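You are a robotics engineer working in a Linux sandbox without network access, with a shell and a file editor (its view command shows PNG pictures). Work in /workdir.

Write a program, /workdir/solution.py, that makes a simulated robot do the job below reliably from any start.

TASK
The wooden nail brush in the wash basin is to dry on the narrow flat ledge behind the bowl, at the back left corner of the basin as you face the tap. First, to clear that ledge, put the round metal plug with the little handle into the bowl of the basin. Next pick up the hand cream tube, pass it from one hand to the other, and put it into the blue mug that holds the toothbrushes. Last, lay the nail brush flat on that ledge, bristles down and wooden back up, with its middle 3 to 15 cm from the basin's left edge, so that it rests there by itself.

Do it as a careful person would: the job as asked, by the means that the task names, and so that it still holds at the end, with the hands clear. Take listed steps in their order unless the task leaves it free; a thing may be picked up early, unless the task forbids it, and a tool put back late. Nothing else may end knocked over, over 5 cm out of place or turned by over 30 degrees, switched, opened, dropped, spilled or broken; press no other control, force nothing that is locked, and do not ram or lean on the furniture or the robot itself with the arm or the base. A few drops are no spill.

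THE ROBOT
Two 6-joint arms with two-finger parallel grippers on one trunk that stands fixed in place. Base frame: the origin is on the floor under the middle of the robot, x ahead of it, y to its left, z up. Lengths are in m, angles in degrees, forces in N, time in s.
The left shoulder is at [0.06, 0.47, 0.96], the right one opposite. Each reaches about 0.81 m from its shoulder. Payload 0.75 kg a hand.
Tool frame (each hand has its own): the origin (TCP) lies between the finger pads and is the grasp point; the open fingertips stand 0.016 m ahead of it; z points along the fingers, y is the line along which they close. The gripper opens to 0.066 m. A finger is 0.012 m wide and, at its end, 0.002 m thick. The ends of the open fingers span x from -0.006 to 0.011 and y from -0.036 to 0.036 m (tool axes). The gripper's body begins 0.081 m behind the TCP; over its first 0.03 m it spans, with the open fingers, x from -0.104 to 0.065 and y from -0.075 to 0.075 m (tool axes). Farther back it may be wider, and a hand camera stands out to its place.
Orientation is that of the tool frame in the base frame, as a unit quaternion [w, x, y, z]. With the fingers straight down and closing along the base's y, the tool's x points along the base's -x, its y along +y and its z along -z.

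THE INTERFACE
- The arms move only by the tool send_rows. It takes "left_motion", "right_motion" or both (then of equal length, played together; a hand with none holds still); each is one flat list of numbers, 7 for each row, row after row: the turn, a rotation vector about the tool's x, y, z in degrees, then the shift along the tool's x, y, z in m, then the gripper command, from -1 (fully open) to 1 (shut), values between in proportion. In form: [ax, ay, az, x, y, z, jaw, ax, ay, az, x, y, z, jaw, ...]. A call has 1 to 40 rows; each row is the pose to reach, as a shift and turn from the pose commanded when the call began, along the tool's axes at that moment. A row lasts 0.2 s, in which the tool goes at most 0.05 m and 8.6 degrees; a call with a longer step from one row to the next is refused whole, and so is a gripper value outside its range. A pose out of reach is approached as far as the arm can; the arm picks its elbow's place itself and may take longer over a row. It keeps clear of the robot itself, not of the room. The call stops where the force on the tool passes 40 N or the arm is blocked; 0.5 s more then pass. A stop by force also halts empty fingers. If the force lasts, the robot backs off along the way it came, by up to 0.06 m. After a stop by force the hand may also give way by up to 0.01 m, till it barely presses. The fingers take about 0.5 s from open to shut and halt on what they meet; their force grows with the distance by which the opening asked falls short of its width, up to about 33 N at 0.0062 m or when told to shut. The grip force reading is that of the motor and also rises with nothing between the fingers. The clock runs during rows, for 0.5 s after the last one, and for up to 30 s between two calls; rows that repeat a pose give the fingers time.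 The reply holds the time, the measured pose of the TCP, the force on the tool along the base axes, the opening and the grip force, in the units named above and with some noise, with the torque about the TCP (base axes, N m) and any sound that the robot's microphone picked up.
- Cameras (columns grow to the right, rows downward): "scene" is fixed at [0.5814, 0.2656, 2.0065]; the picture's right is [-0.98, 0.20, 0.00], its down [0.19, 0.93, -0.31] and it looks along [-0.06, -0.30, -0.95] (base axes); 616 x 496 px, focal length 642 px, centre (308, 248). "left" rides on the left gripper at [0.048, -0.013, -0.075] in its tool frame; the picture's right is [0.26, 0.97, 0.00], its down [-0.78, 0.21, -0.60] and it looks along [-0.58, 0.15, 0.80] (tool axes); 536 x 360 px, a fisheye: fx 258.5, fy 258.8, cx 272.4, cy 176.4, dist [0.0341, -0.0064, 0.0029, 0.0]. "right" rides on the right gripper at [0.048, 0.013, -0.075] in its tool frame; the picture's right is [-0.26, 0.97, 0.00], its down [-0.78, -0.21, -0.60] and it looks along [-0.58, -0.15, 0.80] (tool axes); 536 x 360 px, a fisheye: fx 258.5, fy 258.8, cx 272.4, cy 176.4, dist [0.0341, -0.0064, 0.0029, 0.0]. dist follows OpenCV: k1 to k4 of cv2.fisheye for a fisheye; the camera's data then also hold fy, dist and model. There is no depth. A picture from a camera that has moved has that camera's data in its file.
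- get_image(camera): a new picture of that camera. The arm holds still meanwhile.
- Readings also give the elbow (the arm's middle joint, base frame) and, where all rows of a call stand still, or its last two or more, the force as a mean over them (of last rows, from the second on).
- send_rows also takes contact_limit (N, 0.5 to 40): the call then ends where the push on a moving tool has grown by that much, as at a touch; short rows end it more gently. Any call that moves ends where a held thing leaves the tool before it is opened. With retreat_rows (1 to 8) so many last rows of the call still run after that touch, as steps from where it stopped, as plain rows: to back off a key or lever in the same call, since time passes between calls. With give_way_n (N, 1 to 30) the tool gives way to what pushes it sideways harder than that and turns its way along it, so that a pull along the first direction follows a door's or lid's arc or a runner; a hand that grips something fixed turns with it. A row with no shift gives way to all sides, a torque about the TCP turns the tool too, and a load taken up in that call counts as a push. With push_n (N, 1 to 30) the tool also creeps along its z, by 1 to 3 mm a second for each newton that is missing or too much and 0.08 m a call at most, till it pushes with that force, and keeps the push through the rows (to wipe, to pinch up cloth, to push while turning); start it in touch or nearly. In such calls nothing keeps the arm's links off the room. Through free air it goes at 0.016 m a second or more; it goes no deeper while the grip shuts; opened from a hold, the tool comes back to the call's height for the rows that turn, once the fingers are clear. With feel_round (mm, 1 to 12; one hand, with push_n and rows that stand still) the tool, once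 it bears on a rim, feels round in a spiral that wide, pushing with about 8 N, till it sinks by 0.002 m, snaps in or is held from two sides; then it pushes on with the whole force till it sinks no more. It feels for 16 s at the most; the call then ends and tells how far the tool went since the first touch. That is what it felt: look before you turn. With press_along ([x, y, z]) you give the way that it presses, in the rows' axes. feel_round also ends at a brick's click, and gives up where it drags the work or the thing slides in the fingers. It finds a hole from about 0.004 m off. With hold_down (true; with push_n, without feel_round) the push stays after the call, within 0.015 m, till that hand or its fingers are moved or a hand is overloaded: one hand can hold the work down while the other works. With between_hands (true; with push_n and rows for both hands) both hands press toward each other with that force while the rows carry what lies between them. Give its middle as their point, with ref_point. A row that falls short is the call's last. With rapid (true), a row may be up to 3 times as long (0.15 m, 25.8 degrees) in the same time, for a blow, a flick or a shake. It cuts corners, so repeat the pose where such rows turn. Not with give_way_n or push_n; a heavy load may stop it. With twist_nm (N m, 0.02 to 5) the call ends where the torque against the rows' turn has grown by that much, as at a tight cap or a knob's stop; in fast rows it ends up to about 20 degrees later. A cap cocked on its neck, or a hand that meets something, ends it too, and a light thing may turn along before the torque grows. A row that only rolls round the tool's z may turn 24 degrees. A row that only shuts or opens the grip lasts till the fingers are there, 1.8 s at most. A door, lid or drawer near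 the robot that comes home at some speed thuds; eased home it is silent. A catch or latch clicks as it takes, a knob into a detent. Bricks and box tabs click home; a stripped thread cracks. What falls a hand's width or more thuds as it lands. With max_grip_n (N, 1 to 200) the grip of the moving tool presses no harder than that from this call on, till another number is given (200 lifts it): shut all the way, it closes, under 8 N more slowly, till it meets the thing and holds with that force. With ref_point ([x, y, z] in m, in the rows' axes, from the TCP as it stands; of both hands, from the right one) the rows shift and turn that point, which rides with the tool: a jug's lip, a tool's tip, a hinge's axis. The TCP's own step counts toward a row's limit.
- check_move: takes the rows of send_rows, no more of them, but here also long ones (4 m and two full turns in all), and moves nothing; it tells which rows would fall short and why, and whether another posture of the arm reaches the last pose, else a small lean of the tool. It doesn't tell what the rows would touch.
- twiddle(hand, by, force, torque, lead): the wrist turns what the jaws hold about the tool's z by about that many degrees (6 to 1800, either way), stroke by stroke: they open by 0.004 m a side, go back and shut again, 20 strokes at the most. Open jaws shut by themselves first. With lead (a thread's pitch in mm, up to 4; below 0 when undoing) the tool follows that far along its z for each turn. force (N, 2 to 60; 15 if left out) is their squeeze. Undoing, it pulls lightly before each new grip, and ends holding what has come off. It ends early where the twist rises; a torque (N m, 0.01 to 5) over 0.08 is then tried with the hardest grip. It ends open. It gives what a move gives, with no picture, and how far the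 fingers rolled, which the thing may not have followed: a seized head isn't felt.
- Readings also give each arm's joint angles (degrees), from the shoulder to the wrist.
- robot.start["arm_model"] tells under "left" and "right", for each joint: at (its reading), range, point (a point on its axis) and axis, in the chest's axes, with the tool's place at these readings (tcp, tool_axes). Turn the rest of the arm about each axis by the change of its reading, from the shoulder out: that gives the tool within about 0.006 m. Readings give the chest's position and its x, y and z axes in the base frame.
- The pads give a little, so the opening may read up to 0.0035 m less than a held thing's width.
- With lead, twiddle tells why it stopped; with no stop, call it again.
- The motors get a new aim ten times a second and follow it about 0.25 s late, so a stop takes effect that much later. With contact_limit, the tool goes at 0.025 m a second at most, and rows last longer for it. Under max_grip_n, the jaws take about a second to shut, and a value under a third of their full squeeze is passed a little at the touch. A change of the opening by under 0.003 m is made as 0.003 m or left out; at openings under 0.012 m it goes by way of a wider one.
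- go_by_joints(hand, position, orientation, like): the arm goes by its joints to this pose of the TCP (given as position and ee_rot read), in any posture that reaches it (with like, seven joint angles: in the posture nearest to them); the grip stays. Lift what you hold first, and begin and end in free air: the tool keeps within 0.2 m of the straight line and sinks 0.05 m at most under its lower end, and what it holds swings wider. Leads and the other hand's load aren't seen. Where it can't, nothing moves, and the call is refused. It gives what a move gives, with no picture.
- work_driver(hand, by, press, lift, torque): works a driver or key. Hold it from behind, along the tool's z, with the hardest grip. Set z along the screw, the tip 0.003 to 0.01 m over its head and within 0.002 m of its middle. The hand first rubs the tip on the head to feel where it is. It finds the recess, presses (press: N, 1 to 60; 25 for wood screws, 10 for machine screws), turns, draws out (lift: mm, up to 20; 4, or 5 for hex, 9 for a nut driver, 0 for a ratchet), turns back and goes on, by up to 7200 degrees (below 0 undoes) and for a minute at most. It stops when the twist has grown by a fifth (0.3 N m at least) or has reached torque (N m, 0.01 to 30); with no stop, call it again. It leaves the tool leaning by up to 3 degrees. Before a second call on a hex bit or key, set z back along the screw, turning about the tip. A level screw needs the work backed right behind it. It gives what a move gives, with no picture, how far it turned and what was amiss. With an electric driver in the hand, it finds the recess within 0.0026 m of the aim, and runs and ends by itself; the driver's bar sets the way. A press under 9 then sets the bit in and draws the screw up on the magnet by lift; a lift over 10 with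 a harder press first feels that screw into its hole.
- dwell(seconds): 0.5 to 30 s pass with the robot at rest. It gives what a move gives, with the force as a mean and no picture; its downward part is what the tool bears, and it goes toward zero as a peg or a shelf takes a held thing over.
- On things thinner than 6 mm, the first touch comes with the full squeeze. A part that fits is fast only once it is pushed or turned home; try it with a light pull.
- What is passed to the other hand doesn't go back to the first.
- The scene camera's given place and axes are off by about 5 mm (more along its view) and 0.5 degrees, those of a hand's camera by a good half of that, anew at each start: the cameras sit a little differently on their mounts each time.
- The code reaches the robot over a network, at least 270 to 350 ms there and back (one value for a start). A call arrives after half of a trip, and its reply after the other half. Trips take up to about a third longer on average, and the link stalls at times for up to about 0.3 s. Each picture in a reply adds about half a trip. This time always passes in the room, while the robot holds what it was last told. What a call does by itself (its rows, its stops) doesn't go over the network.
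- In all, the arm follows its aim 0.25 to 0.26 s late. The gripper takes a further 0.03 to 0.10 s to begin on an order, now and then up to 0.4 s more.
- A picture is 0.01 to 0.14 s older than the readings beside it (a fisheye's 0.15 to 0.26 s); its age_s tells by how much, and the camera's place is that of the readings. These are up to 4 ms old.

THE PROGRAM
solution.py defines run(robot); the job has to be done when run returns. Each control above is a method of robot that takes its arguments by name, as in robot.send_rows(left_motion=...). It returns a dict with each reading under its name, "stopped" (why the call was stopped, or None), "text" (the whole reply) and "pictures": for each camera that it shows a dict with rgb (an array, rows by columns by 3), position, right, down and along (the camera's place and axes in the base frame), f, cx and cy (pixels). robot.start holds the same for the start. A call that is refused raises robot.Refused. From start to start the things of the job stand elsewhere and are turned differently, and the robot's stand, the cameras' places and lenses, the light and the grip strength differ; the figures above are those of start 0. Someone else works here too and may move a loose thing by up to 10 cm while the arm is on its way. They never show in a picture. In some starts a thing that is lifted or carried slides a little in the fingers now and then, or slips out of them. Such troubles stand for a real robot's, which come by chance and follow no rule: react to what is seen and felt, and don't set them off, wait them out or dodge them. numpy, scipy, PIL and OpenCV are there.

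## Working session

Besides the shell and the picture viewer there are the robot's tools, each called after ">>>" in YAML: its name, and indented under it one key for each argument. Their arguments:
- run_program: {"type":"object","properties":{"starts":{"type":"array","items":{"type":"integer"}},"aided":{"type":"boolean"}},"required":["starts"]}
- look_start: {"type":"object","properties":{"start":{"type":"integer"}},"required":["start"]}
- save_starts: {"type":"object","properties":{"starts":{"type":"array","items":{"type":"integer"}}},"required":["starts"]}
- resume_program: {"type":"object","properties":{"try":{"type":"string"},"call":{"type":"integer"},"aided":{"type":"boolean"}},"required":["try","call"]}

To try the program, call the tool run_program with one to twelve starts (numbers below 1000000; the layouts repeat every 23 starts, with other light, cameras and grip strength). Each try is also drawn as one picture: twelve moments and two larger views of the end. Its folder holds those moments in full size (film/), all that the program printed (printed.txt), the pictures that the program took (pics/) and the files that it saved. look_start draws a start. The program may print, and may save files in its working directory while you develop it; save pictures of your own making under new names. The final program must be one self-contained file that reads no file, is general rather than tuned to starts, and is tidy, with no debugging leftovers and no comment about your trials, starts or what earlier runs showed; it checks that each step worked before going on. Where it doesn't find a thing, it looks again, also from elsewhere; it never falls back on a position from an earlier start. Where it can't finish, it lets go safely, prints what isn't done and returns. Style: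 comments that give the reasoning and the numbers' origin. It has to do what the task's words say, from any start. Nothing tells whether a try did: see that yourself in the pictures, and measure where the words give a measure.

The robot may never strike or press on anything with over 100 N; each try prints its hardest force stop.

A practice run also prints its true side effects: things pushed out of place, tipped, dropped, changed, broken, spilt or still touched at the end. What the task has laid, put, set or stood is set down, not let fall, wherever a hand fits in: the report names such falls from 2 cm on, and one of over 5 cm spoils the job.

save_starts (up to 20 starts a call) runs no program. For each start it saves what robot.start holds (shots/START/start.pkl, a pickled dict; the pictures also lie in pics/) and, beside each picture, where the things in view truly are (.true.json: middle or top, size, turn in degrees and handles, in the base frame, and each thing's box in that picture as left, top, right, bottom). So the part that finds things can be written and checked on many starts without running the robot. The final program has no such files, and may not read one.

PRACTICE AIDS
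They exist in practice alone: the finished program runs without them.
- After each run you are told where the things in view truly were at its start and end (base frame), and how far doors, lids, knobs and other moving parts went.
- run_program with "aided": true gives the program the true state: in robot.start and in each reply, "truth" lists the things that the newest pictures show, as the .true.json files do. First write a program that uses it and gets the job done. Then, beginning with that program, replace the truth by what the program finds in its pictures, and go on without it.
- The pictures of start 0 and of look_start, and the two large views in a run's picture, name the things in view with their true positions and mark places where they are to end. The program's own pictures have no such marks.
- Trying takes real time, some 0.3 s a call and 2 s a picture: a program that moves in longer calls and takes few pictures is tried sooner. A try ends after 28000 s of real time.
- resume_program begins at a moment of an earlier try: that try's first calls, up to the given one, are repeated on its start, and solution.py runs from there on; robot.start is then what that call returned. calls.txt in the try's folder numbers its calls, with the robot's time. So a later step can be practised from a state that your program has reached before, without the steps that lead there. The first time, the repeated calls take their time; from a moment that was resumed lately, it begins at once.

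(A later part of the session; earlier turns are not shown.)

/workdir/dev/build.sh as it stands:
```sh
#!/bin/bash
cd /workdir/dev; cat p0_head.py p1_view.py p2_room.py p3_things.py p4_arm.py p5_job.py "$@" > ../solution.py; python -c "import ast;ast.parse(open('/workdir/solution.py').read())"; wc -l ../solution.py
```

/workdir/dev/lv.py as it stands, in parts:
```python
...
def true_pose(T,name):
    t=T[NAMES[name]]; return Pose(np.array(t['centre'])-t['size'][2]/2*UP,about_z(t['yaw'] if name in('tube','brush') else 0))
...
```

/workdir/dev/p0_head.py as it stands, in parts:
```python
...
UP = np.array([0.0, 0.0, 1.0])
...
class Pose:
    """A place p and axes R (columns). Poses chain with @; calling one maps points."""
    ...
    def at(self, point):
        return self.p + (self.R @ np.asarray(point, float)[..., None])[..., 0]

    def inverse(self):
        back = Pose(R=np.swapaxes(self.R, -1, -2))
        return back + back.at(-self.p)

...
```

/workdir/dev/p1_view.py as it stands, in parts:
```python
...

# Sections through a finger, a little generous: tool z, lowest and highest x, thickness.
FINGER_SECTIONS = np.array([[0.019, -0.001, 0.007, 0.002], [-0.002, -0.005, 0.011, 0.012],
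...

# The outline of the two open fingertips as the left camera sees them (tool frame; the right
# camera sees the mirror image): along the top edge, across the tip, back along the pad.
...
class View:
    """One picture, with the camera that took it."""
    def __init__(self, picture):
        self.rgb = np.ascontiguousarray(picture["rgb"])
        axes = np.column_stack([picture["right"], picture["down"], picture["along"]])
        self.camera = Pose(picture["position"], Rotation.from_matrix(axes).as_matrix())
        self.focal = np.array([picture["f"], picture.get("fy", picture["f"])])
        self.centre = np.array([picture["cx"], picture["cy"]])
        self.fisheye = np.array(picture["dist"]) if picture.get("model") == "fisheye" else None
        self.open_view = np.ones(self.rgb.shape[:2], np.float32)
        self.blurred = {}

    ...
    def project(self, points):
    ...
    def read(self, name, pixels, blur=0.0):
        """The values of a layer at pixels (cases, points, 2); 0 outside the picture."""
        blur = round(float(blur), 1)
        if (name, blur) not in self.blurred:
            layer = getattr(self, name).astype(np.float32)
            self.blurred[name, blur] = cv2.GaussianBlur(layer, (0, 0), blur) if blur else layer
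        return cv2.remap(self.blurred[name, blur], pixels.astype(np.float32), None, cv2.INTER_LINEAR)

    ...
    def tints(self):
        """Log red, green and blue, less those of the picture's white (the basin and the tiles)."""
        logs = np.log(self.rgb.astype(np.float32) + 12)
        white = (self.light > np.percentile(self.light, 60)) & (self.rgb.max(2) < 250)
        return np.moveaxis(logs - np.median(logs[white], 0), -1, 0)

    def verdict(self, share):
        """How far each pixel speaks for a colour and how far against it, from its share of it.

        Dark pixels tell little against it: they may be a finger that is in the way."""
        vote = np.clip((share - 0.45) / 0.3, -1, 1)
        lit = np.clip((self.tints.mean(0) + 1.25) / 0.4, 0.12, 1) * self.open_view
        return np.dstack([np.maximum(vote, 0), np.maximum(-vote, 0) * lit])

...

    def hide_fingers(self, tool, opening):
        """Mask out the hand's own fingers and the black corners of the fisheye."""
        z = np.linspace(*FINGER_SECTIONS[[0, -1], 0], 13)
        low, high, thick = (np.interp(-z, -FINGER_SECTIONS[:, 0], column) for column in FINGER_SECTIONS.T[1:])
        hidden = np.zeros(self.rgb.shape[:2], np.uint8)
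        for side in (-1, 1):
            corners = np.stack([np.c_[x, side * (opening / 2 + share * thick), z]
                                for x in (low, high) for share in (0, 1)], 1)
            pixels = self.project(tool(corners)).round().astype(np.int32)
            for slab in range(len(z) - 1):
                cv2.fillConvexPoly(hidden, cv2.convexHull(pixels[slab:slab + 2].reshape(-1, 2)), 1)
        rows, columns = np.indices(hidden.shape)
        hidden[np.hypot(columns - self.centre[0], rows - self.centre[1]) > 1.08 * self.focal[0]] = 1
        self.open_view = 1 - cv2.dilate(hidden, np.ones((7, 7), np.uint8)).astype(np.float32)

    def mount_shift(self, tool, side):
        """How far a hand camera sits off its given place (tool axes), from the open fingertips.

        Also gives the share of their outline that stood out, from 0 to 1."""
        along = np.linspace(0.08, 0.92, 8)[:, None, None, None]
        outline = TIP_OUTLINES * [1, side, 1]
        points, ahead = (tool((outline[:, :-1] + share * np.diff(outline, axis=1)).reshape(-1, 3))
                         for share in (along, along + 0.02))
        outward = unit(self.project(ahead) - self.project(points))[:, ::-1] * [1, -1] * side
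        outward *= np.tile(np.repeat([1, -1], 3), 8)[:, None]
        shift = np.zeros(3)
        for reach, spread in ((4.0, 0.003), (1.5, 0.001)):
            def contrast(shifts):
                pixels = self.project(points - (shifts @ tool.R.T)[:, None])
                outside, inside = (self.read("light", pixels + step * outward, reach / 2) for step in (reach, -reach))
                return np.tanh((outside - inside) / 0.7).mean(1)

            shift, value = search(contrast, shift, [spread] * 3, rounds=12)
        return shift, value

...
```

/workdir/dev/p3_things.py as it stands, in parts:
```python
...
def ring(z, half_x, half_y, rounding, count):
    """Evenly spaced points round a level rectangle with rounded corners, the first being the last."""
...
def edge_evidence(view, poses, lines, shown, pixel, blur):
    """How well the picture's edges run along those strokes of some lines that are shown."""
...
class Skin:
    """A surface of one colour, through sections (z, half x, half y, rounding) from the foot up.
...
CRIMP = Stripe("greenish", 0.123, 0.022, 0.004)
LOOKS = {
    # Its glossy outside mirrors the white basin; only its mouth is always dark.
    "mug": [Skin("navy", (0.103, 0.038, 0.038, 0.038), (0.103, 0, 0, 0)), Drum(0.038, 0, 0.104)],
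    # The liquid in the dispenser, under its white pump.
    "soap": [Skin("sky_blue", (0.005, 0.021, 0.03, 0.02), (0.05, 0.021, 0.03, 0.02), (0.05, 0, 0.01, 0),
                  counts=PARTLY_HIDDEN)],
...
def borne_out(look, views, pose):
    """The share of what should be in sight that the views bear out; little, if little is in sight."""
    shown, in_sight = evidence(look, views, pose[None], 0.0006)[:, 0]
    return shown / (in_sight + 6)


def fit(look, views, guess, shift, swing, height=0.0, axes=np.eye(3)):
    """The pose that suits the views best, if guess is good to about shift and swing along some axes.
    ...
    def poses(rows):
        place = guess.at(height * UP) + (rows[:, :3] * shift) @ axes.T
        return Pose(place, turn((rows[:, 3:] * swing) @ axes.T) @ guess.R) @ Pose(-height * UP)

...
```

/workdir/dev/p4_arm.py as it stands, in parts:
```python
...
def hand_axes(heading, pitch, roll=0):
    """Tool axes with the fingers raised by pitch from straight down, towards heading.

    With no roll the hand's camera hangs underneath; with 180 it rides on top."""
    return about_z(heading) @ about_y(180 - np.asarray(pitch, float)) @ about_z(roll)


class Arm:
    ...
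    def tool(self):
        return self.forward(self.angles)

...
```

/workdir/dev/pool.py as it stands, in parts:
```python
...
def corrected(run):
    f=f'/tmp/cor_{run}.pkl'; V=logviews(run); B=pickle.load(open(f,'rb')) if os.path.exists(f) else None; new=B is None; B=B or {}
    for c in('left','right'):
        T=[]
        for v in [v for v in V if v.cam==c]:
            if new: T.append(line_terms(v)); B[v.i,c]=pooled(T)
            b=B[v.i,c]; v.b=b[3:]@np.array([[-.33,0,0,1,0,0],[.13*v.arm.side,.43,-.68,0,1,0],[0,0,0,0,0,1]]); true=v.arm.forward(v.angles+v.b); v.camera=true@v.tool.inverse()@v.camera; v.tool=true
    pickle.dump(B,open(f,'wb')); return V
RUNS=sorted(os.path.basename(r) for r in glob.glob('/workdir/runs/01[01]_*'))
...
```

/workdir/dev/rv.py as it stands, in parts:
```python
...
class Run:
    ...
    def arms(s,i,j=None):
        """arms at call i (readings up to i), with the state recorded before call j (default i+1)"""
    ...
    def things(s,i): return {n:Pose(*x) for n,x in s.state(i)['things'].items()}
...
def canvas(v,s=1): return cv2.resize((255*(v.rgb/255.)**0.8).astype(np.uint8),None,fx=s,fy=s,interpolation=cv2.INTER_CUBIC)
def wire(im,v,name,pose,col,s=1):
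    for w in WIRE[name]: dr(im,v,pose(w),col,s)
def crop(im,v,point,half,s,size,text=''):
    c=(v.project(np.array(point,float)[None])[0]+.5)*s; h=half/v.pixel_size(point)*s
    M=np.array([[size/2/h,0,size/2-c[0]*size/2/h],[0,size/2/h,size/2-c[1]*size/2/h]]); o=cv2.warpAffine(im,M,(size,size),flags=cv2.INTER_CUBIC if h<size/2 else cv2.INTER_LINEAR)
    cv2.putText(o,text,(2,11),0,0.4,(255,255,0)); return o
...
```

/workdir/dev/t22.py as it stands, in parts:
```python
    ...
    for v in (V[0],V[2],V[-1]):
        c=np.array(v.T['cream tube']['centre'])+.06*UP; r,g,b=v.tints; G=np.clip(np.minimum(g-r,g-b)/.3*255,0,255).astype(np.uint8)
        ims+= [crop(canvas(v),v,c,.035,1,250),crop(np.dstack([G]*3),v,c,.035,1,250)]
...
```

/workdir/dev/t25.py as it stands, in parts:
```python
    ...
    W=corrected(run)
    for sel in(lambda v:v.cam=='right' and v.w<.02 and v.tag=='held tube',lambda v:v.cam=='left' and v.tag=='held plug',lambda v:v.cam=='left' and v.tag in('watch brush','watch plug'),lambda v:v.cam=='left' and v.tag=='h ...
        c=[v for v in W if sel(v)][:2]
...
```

View /tmp/a.png

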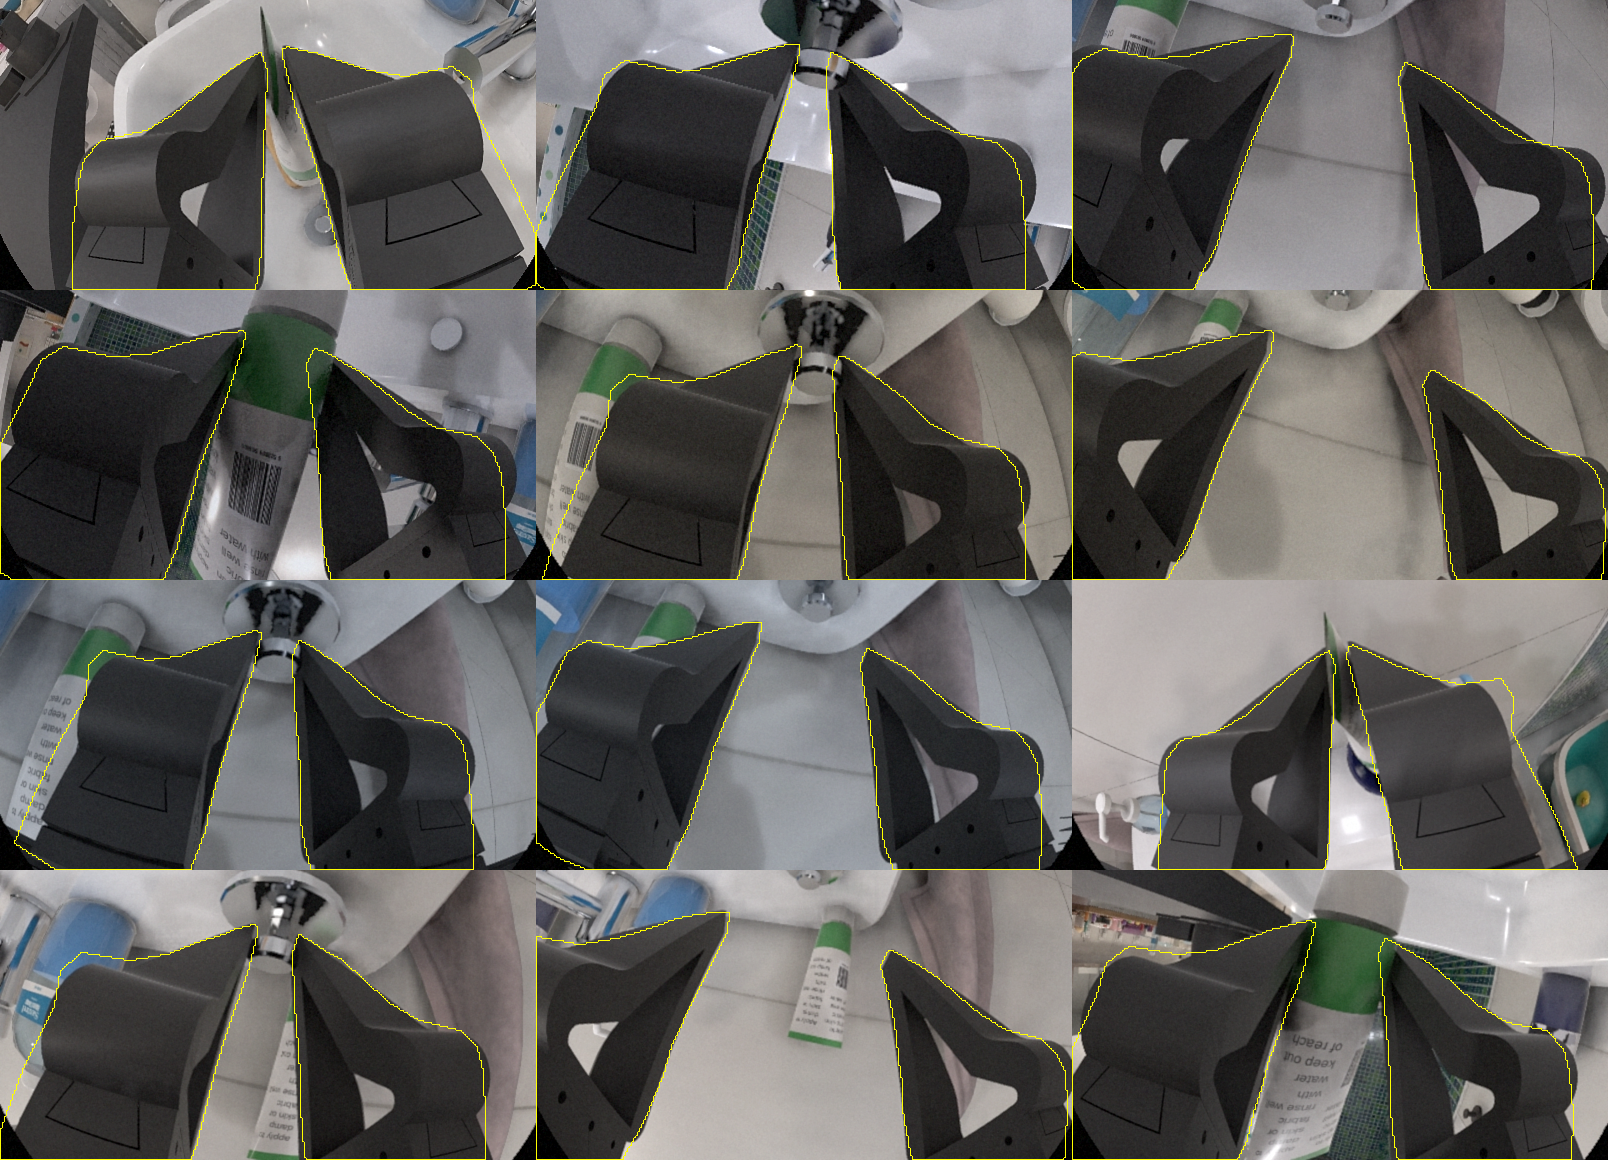

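```bash
cd /workdir/dev; export OMP_NUM_THREADS=1 OPENBLAS_NUM_THREADS=1
python - <<'EOF'
s=open('p1_view.py').read()
a=s.index("# Sections through a finger"); b=s.index("# The outline of the two open")
s=s[:a]+'''# Sections through a finger: tool z, lowest and highest x, inner and outer face from the pad's plane.
FINGER_SECTIONS = np.array([[0.019, -0.001, 0.007, 0, 0.002], [-0.002, -0.005, 0.013, 0.001, 0.010],
                            [-0.025, -0.015, 0.013, 0.005, 0.027], [-0.038, -0.022, 0.021, 0.006, 0.042],
                            [-0.052, -0.023, 0.022, 0.007, 0.034], [-0.075, -0.022, 0.004, 0.011, 0.040]])

'''+s[b:]
a=s.index("    def hide_fingers"); b=s.index("    def mount_shift")
s=s[:a]+'''    def hide(self, slices):
        """Mask out a body, given as slices through it, each by some points round its edge."""
        pixels = self.project(slices).round().astype(np.int32)
        hidden = np.zeros(self.rgb.shape[:2], np.uint8)
        for slab in zip(pixels, pixels[1:]):
            cv2.fillConvexPoly(hidden, cv2.convexHull(np.vstack(slab)), 1)
        self.open_view = self.open_view * (1 - cv2.dilate(hidden, np.ones((7, 7), np.uint8)))

    def hide_fingers(self, tool, opening):
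        """Mask out the hand's own fingers and the black corners of the fisheye."""
        rows, columns = np.indices(self.open_view.shape)
        self.open_view[np.hypot(columns - self.centre[0], rows - self.centre[1]) > 1.07 * self.focal[0]] = 0
        z = np.linspace(*FINGER_SECTIONS[[0, -1], 0], 13)
        low, high, *faces = (np.interp(-z, -FINGER_SECTIONS[:, 0], column) for column in FINGER_SECTIONS.T[1:])
        for side in (-1, 1):
            self.hide(tool(np.stack([np.c_[x, side * (opening / 2 + y), z] for x in (low, high) for y in faces], 1)))

    def past(self, slices):
        """This view with one more body masked out."""
        view = View(self.picture)
        view.camera, view.open_view = self.camera, self.open_view
        view.hide(slices)
        return view

'''+s[b:]
s=s.replace('''        self.rgb = np.ascontiguousarray(picture["rgb"])
''','''        self.picture = picture
        self.rgb = np.ascontiguousarray(picture["rgb"])
''')
open('p1_view.py','w').write(s)
EOF
cat > t26.py <<'EOF'
from pool import *
import rv
rng=np.random.default_rng(0)
View.pale=cached_property(lambda s: s.verdict(np.minimum(s.tints[1]-s.tints[0],s.tints[1]-s.tints[2])/0.2)); View.pale.__set_name__(View,'pale')
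class Near:
    def __init__(s,z,hx,hy): s.rim=ring(z,hx,hy,hy,28); s.r=hy
    def evidence(s,view,poses,pixel,blur):
        eye=poses.inverse().at(view.camera.p); return edge_evidence(view,poses,[poses(s.rim)],eye[:,:2]@s.rim[1:,:2].T>s.r**2,pixel,blur)
band=[(0.021, 0.0155, 0.0155, 0.0155), (0.043, 0.017, 0.0145, 0.0145)]; body=[(0.047, 0.017, 0.014, 0.014), (0.115, 0.021, 0.002, 0.002)]
VAR={'old':LOOKS['tube'],'pale':[Skin('pale',*band),CRIMP],'pale3':[Skin('pale',*band,counts=(3,-3)),CRIMP],'edges':[Skin('pale',*band,counts=(2,-2)),Near(0,.0145,.0145),Near(.021,.0155,.0155),Near(.043,.017,.0145),CRIMP]}
cases=[]
for run in RUNS:
    W=corrected(run)
    for v in [v for v in W if v.cam=='right' and 0.002<v.w<0.02 and v.tag=='held tube'][:-1]:
        c=v.tool.inverse().at(np.array(v.T['cream tube']['centre'])); cases.append((run,v,c))
for run,idx in(('012_start0',(50,56,59,62)),('012_start7',(52,57,60,63))):
    R=rv.Run(run)
    for i in idx:
        u=R.view(i); v=View(u.picture); v.camera=Pose(u.camera.p,u.camera.R); v.open_view=u.open_view; v.tool=Pose(u.arm.tool.p,u.arm.tool.R); v.w=u.arm.opening; v.i=i; cases.append((run,v,None))
nom=Pose(.108*UP,hand_axes(0,72,180)).inverse()+[.003,0,0]
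E={k:[] for k in VAR}; ims=[]
for run,v,c in cases:
    line=f'{run[-7:]} {v.i} w{v.w*1000:4.1f}'
    for k,look in VAR.items():
        P=fit(look,[v],v.tool@nom,(0.008,0.002,0.006),(3,10,3),.108,v.tool.R); h=v.tool.inverse()@P; m=h.at(.0625*UP); e=(m-c)*1000 if c is not None else m*1000
        line+=' | %s %3.0f %3.0f %3.0f a%3.0f q%.2f'%(k,*e,np.degrees(np.arctan2(h.z[0],-h.z[2])),borne_out(look,[v],P))
        if c is not None: E[k].append(e)
    if len(sys.argv)>1 or c is None: print(line)
    im=canvas(v,2); rv.wire(im,v,'tube',P,(255,0,255),2); im=cv2.resize(im[90:640,470:720],None,fx=.6,fy=.6,interpolation=cv2.INTER_AREA); cv2.putText(im,f'{run[-7:]} {v.i}',(2,11),0,.4,(255,255,0)); ims.append(im)
for k in E: print(k,np.mean(E[k],0),np.std(E[k],0),np.abs(E[k]).max(0))
sheet(ims,11,'/tmp/a.png')
EOF
time python t26.py
```

```text
_start0 50 w10.7 | old -43  -4  26 a 66 q0.48 | pale -44  -1  21 a 71 q0.85 | pale3 -45  -1  22 a 71 q0.84 | edges -46  -1  24 a 73 q0.74
_start0 56 w10.7 | old -44  -2  21 a 62 q0.51 | pale -49  -1  26 a 71 q0.76 | pale3 -49  -1  26 a 71 q0.65 | edges -51  -2  28 a 73 q0.65
_start0 59 w10.7 | old -43  -1  20 a 71 q0.74 | pale -43  -1  21 a 71 q1.01 | pale3 -44  -1  22 a 71 q0.99 | edges -38  -0  19 a 73 q0.88
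_start0 62 w10.7 | old -45  -2  21 a 72 q0.78 | pale -45  -2  21 a 71 q1.10 | pale3 -46  -2  22 a 72 q1.03 | edges -42  -2  20 a 73 q0.88
_start7 52 w13.1 | old -37   0  13 a 72 q0.63 | pale -38   0  16 a 72 q1.00 | pale3 -38   0  16 a 72 q0.82 | edges -40  -0  18 a 74 q0.79
_start7 57 w13.1 | old -37   0  15 a 72 q0.57 | pale -38   1  17 a 72 q1.00 | pale3 -38   1  17 a 72 q0.75 | edges -40  -0  19 a 74 q0.69
_start7 60 w13.1 | old -44  -5   3 a 86 q0.56 | pale -40  -0  18 a 73 q1.21 | pale3 -41  -1  19 a 73 q1.13 | edges -41  -1  20 a 75 q1.03
_start7 63 w13.1 | old -39  -0  17 a 73 q0.85 | pale -39  -0  18 a 73 q1.22 | pale3 -40  -0  19 a 73 q1.14 | edges -38  -0  18 a 74 q0.96
old [-3.134 -1.204  1.732] [3.25  3.619 5.168] [ 9.155  8.665 10.626]
pale [-2.764  0.813  0.948] [2.744 2.904 5.607] [ 7.958  8.837 20.202]
pale3 [-2.978  0.814  1.606] [2.925 2.843 5.921] [ 8.657  8.649 24.49 ]
edges [-3.72  -0.433  0.938] [3.845 2.767 6.738] [12.595  8.197 14.713]
real	0m35.787s
user	0m29.738s
sys	0m7.971s
```

View /tmp/a.png

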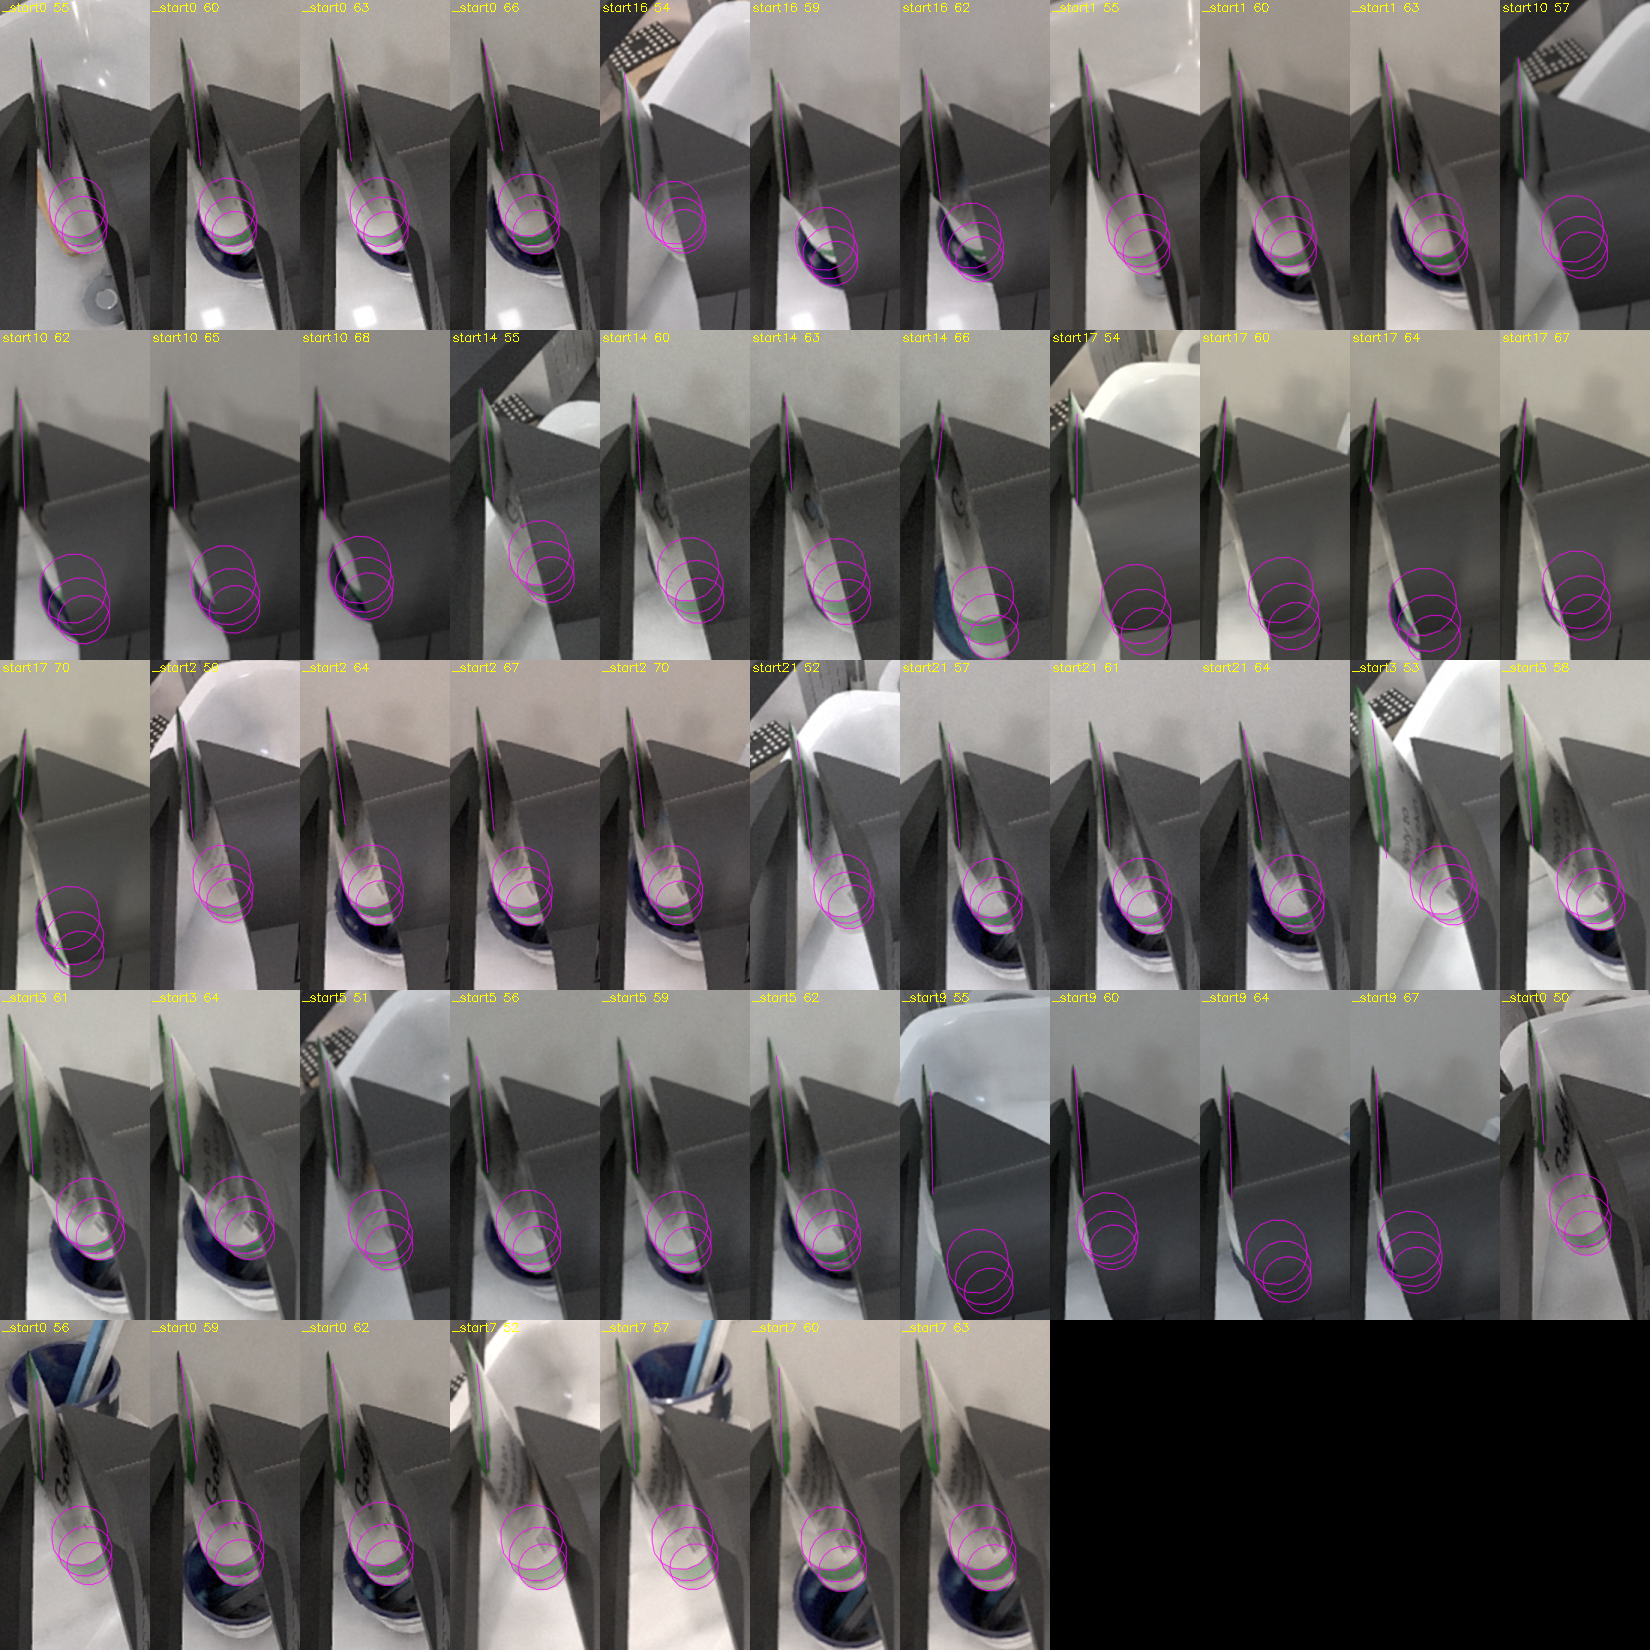

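```bash
cd /workdir/dev; export OMP_NUM_THREADS=1 OPENBLAS_NUM_THREADS=1
cat > t27.py <<'EOF'
exec(open('t26.py').read().split("cases=[]")[0])
SL=np.array([ring(*s,12) for s in((0,.0145,.0145,.0145),(.021,.0155,.0155,.0155),(.075,.02,.011,.011),(.125,.022,.001,.001))])
nom=Pose(.108*UP,hand_axes(0,72,180)).inverse()+[.003,0,0]
cases=[]
for run in RUNS:
    W=[v for v in corrected(run) if v.cam=='right' and 0.002<v.w<0.02 and v.tag=='watch mug']
    if W: cases.append((run,W[-1:],true_pose(W[-1].T,'mug')))
for run,idx in(('012_start0',(56,59,62,83,86)),('012_start7',(57,60,63))):
    R=rv.Run(run); W=[]
    for i in idx:
        u=R.view(i); v=View(u.picture); v.camera=Pose(u.camera.p,u.camera.R); v.open_view=u.open_view; v.tool=Pose(u.arm.tool.p,u.arm.tool.R); v.w=u.arm.opening; v.i=i; W.append(v)
    T=Pose([.686,-.272,.812])
    for v in W: cases.append((run,[v],T))
    cases.append((run,W[:2],T)); cases.append((run,[W[0],W[2]],T))
ims=[]
for run,W,T in cases:
    U=[]
    for v in W:
        P=fit(VAR['pale'],[v],v.tool@nom,(0.008,0.002,0.006),(3,10,3),.108,v.tool.R); U.append(v.past(P(SL)))
    line=f'{run[-7:]} {[v.i for v in W]} w{v.w*1000:4.1f}'
    for k in range(2):
        M=fit(LOOKS['mug'],U,T+rng.normal(0,1,3)*[.008,.008,0],(.01,.01,.0015),0,.103); line+=' | %3.0f %3.0f %3.0f q%.2f'%(*(M.p-T.p)*1000,borne_out(LOOKS['mug'],U,M))
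    print(line)
    u=U[-1]; im=canvas(u,2,True); rv.wire(im,u,'mug',M,(0,255,0),2); ims.append(crop(im,u,M.at(.1*UP),.07,2,230,f'{run[-7:]} {u.i}'))
sheet(ims,7,'/tmp/a.png')
EOF
time python t27.py
```

```text
_start0 [64] w 8.9 |  -1   1  -0 q0.79 |  -1   1   0 q0.79Traceback (most recent call last):
  File "/workdir/dev/t27.py", line 24, in <module>
    u=U[-1]; im=canvas(u,2,True); rv.wire(im,u,'mug',M,(0,255,0),2); ims.append(crop(im,u,M.at(.1*UP),.07,2,230,f'{run[-7:]} {u.i}'))
                                                                                                                              ^^^
AttributeError: 'View' object has no attribute 'i'

real	0m3.768s
user	0m2.887s
sys	0m0.847s
```

View /tmp/a.png

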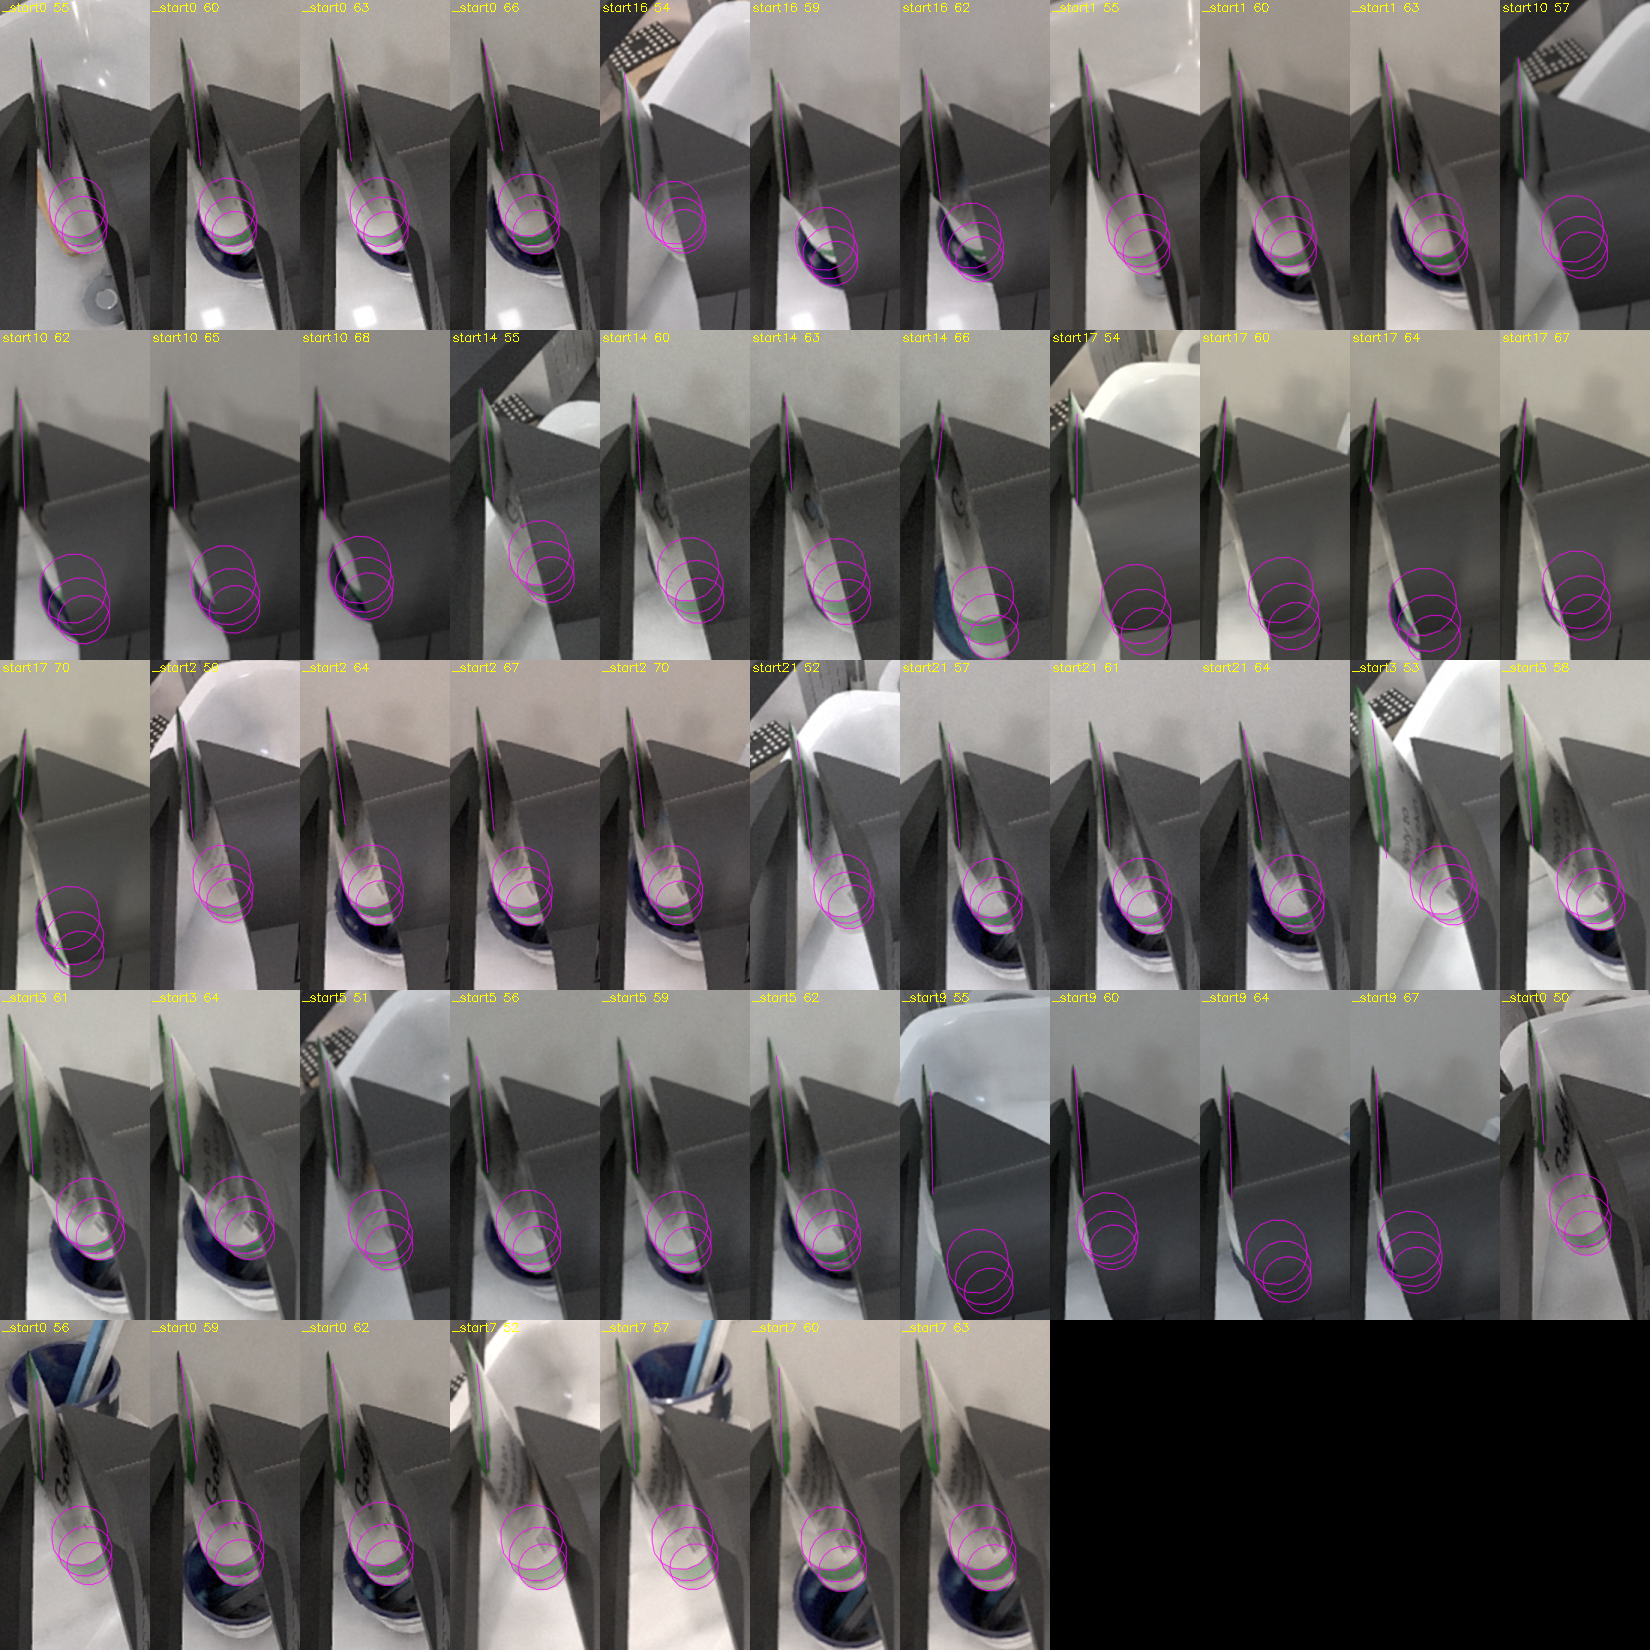

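```bash
cd /workdir/dev; export OMP_NUM_THREADS=1 OPENBLAS_NUM_THREADS=1; sed -i 's/{u.i}/{v.i}/' t27.py; python t27.py
```

```text
_start0 [64] w 8.9 |  -1   1  -0 q0.79 |  -1   1   0 q0.79
start16 [60] w 8.4 |  -0   1   0 q1.16 |  -0   1   0 q1.16
_start1 [61] w 9.0 |   2   2   1 q0.90 |   2   2   1 q0.90
start10 [66] w 7.9 |   1   1  -0 q1.00 |   1   1  -0 q1.00
start14 [64] w 6.1 |  -0   3  -0 q0.65 |  -0   3  -0 q0.65
start17 [68] w 6.1 |  -1   3  -0 q0.65 |  -1   3  -0 q0.65
_start2 [68] w 7.6 |   0   1  -0 q0.81 |   0   1  -0 q0.81
start21 [62] w 7.6 |   1   3  -0 q0.89 |   1   3  -0 q0.89
_start3 [62] w11.2 |  -3  -1   2 q0.78 |  -3  -1   2 q0.78
_start5 [60] w 9.3 |   5   3   0 q0.85 |   5   3   0 q0.85
_start9 [65] w 6.5 |   0   1  -0 q0.55 |   0   1   0 q0.55
_start0 [56] w10.7 |  -2   2  -0 q0.45 |  -2   4   2 q0.45
_start0 [59] w10.7 |   2   4  -0 q0.76 |   2   4  -0 q0.76
_start0 [62] w10.7 |   2   4   1 q0.79 |   2   4   1 q0.79
_start0 [83] w10.7 |  -4   2   2 q0.64 |  -4   2   2 q0.64
_start0 [86] w10.7 |   1   5   0 q0.94 |   1   5   0 q0.94
_start0 [56, 59] w10.7 |   2   4  -1 q0.57 |   2   4  -1 q0.57
_start0 [56, 62] w10.7 |   1   3   1 q0.55 |   1   3   1 q0.55
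_start7 [57] w13.1 |  -4  -6  -1 q0.51 |  -4  -6  -1 q0.51
_start7 [60] w13.1 |   1  -0   1 q0.81 |   1  -0   1 q0.80
_start7 [63] w13.1 |   1  -1   1 q0.86 |   1  -1   1 q0.86
_start7 [57, 60] w13.1 |   1  -0  -1 q0.62 |   1  -0  -1 q0.62
_start7 [57, 63] w13.1 |   1  -1  -1 q0.64 |   1  -0  -1 q0.64
```

```bash
cd /workdir/dev; export OMP_NUM_THREADS=1 OPENBLAS_NUM_THREADS=1
cat > /tmp/q.py <<'EOF'
import os; os.chdir('/workdir/dev'); import sys; sys.path.insert(0,'.')
src=open('t26.py').read()
exec(src.split("E={k")[0])
out=[]
for run,v,c in cases:
    P=fit(VAR['pale'],[v],v.tool@nom,(0.008,0.002,0.006),(3,10,3),.108,v.tool.R); h=v.tool.inverse()@P; e=(h.at(.0625*UP)-c)*1000 if c is not None else np.zeros(3)
    out.append((round(borne_out(VAR['pale'][:1],[v],P),2),run[-7:],v.i,round(v.w*1000),*e.round().astype(int).tolist()))
print(' '.join(str(o).replace(' ','').replace("'",'').replace('np.float64','').replace('start','') for o in sorted(out)))
EOF
python /tmp/q.py
```

```text
((-0.13),_3,53,11,0,-5,20) ((-0.06),16,54,8,-3,2,-2) ((-0.01),17,54,6,-6,2,-12) ((-0.01),17,60,6,1,1,-6) ((-0.01),21,52,8,-7,0,7) ((0.0),_9,55,6,-5,8,-10) ((0.0),_9,60,6,-1,9,-3) ((0.0),_9,64,6,-6,8,-11) ((0.0),_9,67,6,-1,7,-4) ((-0.0),10,65,8,-1,1,-3) ((0.01),17,67,6,0,0,-4) ((0.02),_1,55,9,-3,3,4) ((0.02),10,57,8,1,2,-1) ((0.02),17,70,6,-1,0,-4) ((0.04),17,64,6,0,0,-3) ((0.05),10,62,8,-2,2,-1) ((0.07),_5,56,9,-3,-2,6) ((0.07),10,68,8,-1,2,0) ((0.09),_5,51,9,-6,0,5) ((0.11),_7,57,13,0,0,0) ((0.12),_5,59,9,-4,-2,7) ((0.13),16,59,8,-1,-1,1) ((0.18),_3,58,11,-4,3,0) ((0.2),_0,56,11,0,0,0) ((0.2),16,62,8,-1,-1,1) ((0.25),_3,64,11,-3,3,0) ((0.27),_0,55,9,-6,2,4) ((0.27),_2,59,8,-5,1,5) ((0.27),_7,52,13,0,0,0) ((0.31),_0,63,9,-8,0,6) ((0.31),_3,61,11,-3,2,0) ((0.33),14,55,6,3,2,-1) ((0.35),21,61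,8,-4,-2,4) ((0.37),14,60,6,1,0,-2) ((0.42),_2,67,8,-4,0,1) ((0.43),21,57,8,-5,-3,5) ((0.44),14,63,6,1,-1,-1) ((0.46),_0,60,9,-8,1,6) ((0.46),_1,60,9,-4,-1,5) ((0.46),21,64,8,-3,-2,2) ((0.47),_0,50,11,0,0,0) ((0.49),_2,64,8,-3,0,2) ((0.51),_0,62,11,0,0,0) ((0.51),_5,62,9,-4,-4,7) ((0.52),_1,63,9,-3,-1,5) ((0.53),_0,66,9,-8,-1,6) ((0.57),_0,59,11,0,0,0) ((0.57),_2,70,8,-3,1,1) ((0.62),_7,60,13,0,0,0) ((0.63),_7,63,13,0,0,0) ((0.74),14,66,6,1,-1,-2)
```

```bash
cd /workdir/dev; export OMP_NUM_THREADS=1 OPENBLAS_NUM_THREADS=1
cat > /tmp/q.py <<'EOF'
import os; os.chdir('/workdir/dev'); import sys; sys.path.insert(0,'.')
src=open('t26.py').read()
exec(src.split("E={k")[0])
for div,counts in((.2,(1,-.3)),(.13,(1,-1)),(.13,(2,-1)),(.1,(2,-1)),(.1,(3,-2))):
  out=[]
  for run,v,c in cases:
    v.pale=v.verdict(cv2.GaussianBlur(np.minimum(v.tints[1]-v.tints[0],v.tints[1]-v.tints[2]),(0,0),.8)/div); v.blurred={k:x for k,x in v.blurred.items() if k[0]!='pale'}
    look=[Skin('pale',*band,counts=counts),CRIMP]
    P=fit(look,[v],v.tool@nom,(0.008,0.002,0.006),(3,10,3),.108,v.tool.R); h=v.tool.inverse()@P; e=(h.at(.0625*UP)-c)*1000 if c is not None else np.full(3,np.nan)
    out.append((borne_out(look[:1],[v],P),v.w*1000,*e))
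  o=np.array(out); k=o[:,0]>.2
  print(div,counts,'seen',k.sum(),'of',len(k),'unseen w',np.sort(o[~k,1]).round(),'mean',np.nanmean(o[k,2:],0).round(1),'sd',np.nanstd(o[k,2:],0).round(1),'max',np.nanmax(abs(o[k,2:]),0).round(),'unseen max',np.nanmax(abs(o[~k,2:]),0).round())
EOF
python /tmp/q.py
```

```text
0.2 (1, -0.3) seen 26 of 51 unseen w [ 6.  6.  6.  6.  6.  6.  6.  6.  6.  8.  8.  8.  8.  8.  8.  8.  8.  9.  9.  9.  9.  9. 11. 11. 13.] mean [-3.4 -0.5  2.8] sd [3.  1.6 2.9] max [8. 4. 7.] unseen max [14.  9. 20.]
0.13 (1, -1) seen 35 of 51 unseen w [ 6.  6.  6.  6.  6.  6.  6.  6.  6.  8.  8.  8.  8.  8.  8. 11.] mean [-3.6 -0.2  3.3] sd [2.7 1.8 2.9] max [8. 4. 7.] unseen max [ 6.  9. 19.]
0.13 (2, -1) seen 43 of 51 unseen w [6. 6. 6. 6. 6. 6. 8. 8.] mean [-3.5 -0.5  3.2] sd [2.8 1.8 3. ] max [9. 5. 8.] unseen max [ 6.  9. 12.]
0.1 (2, -1) seen 44 of 51 unseen w [6. 6. 6. 6. 6. 6. 8.] mean [-3.7 -0.6  3.4] sd [3.5 1.8 3.4] max [14.  5. 12.] unseen max [ 6.  9. 12.]
0.1 (3, -2) seen 45 of 51 unseen w [6. 6. 6. 6. 6. 6.] mean [-3.7 -0.5  3.7] sd [3.5 1.7 3.2] max [14.  5. 11.] unseen max [ 6.  9. 12.]
```

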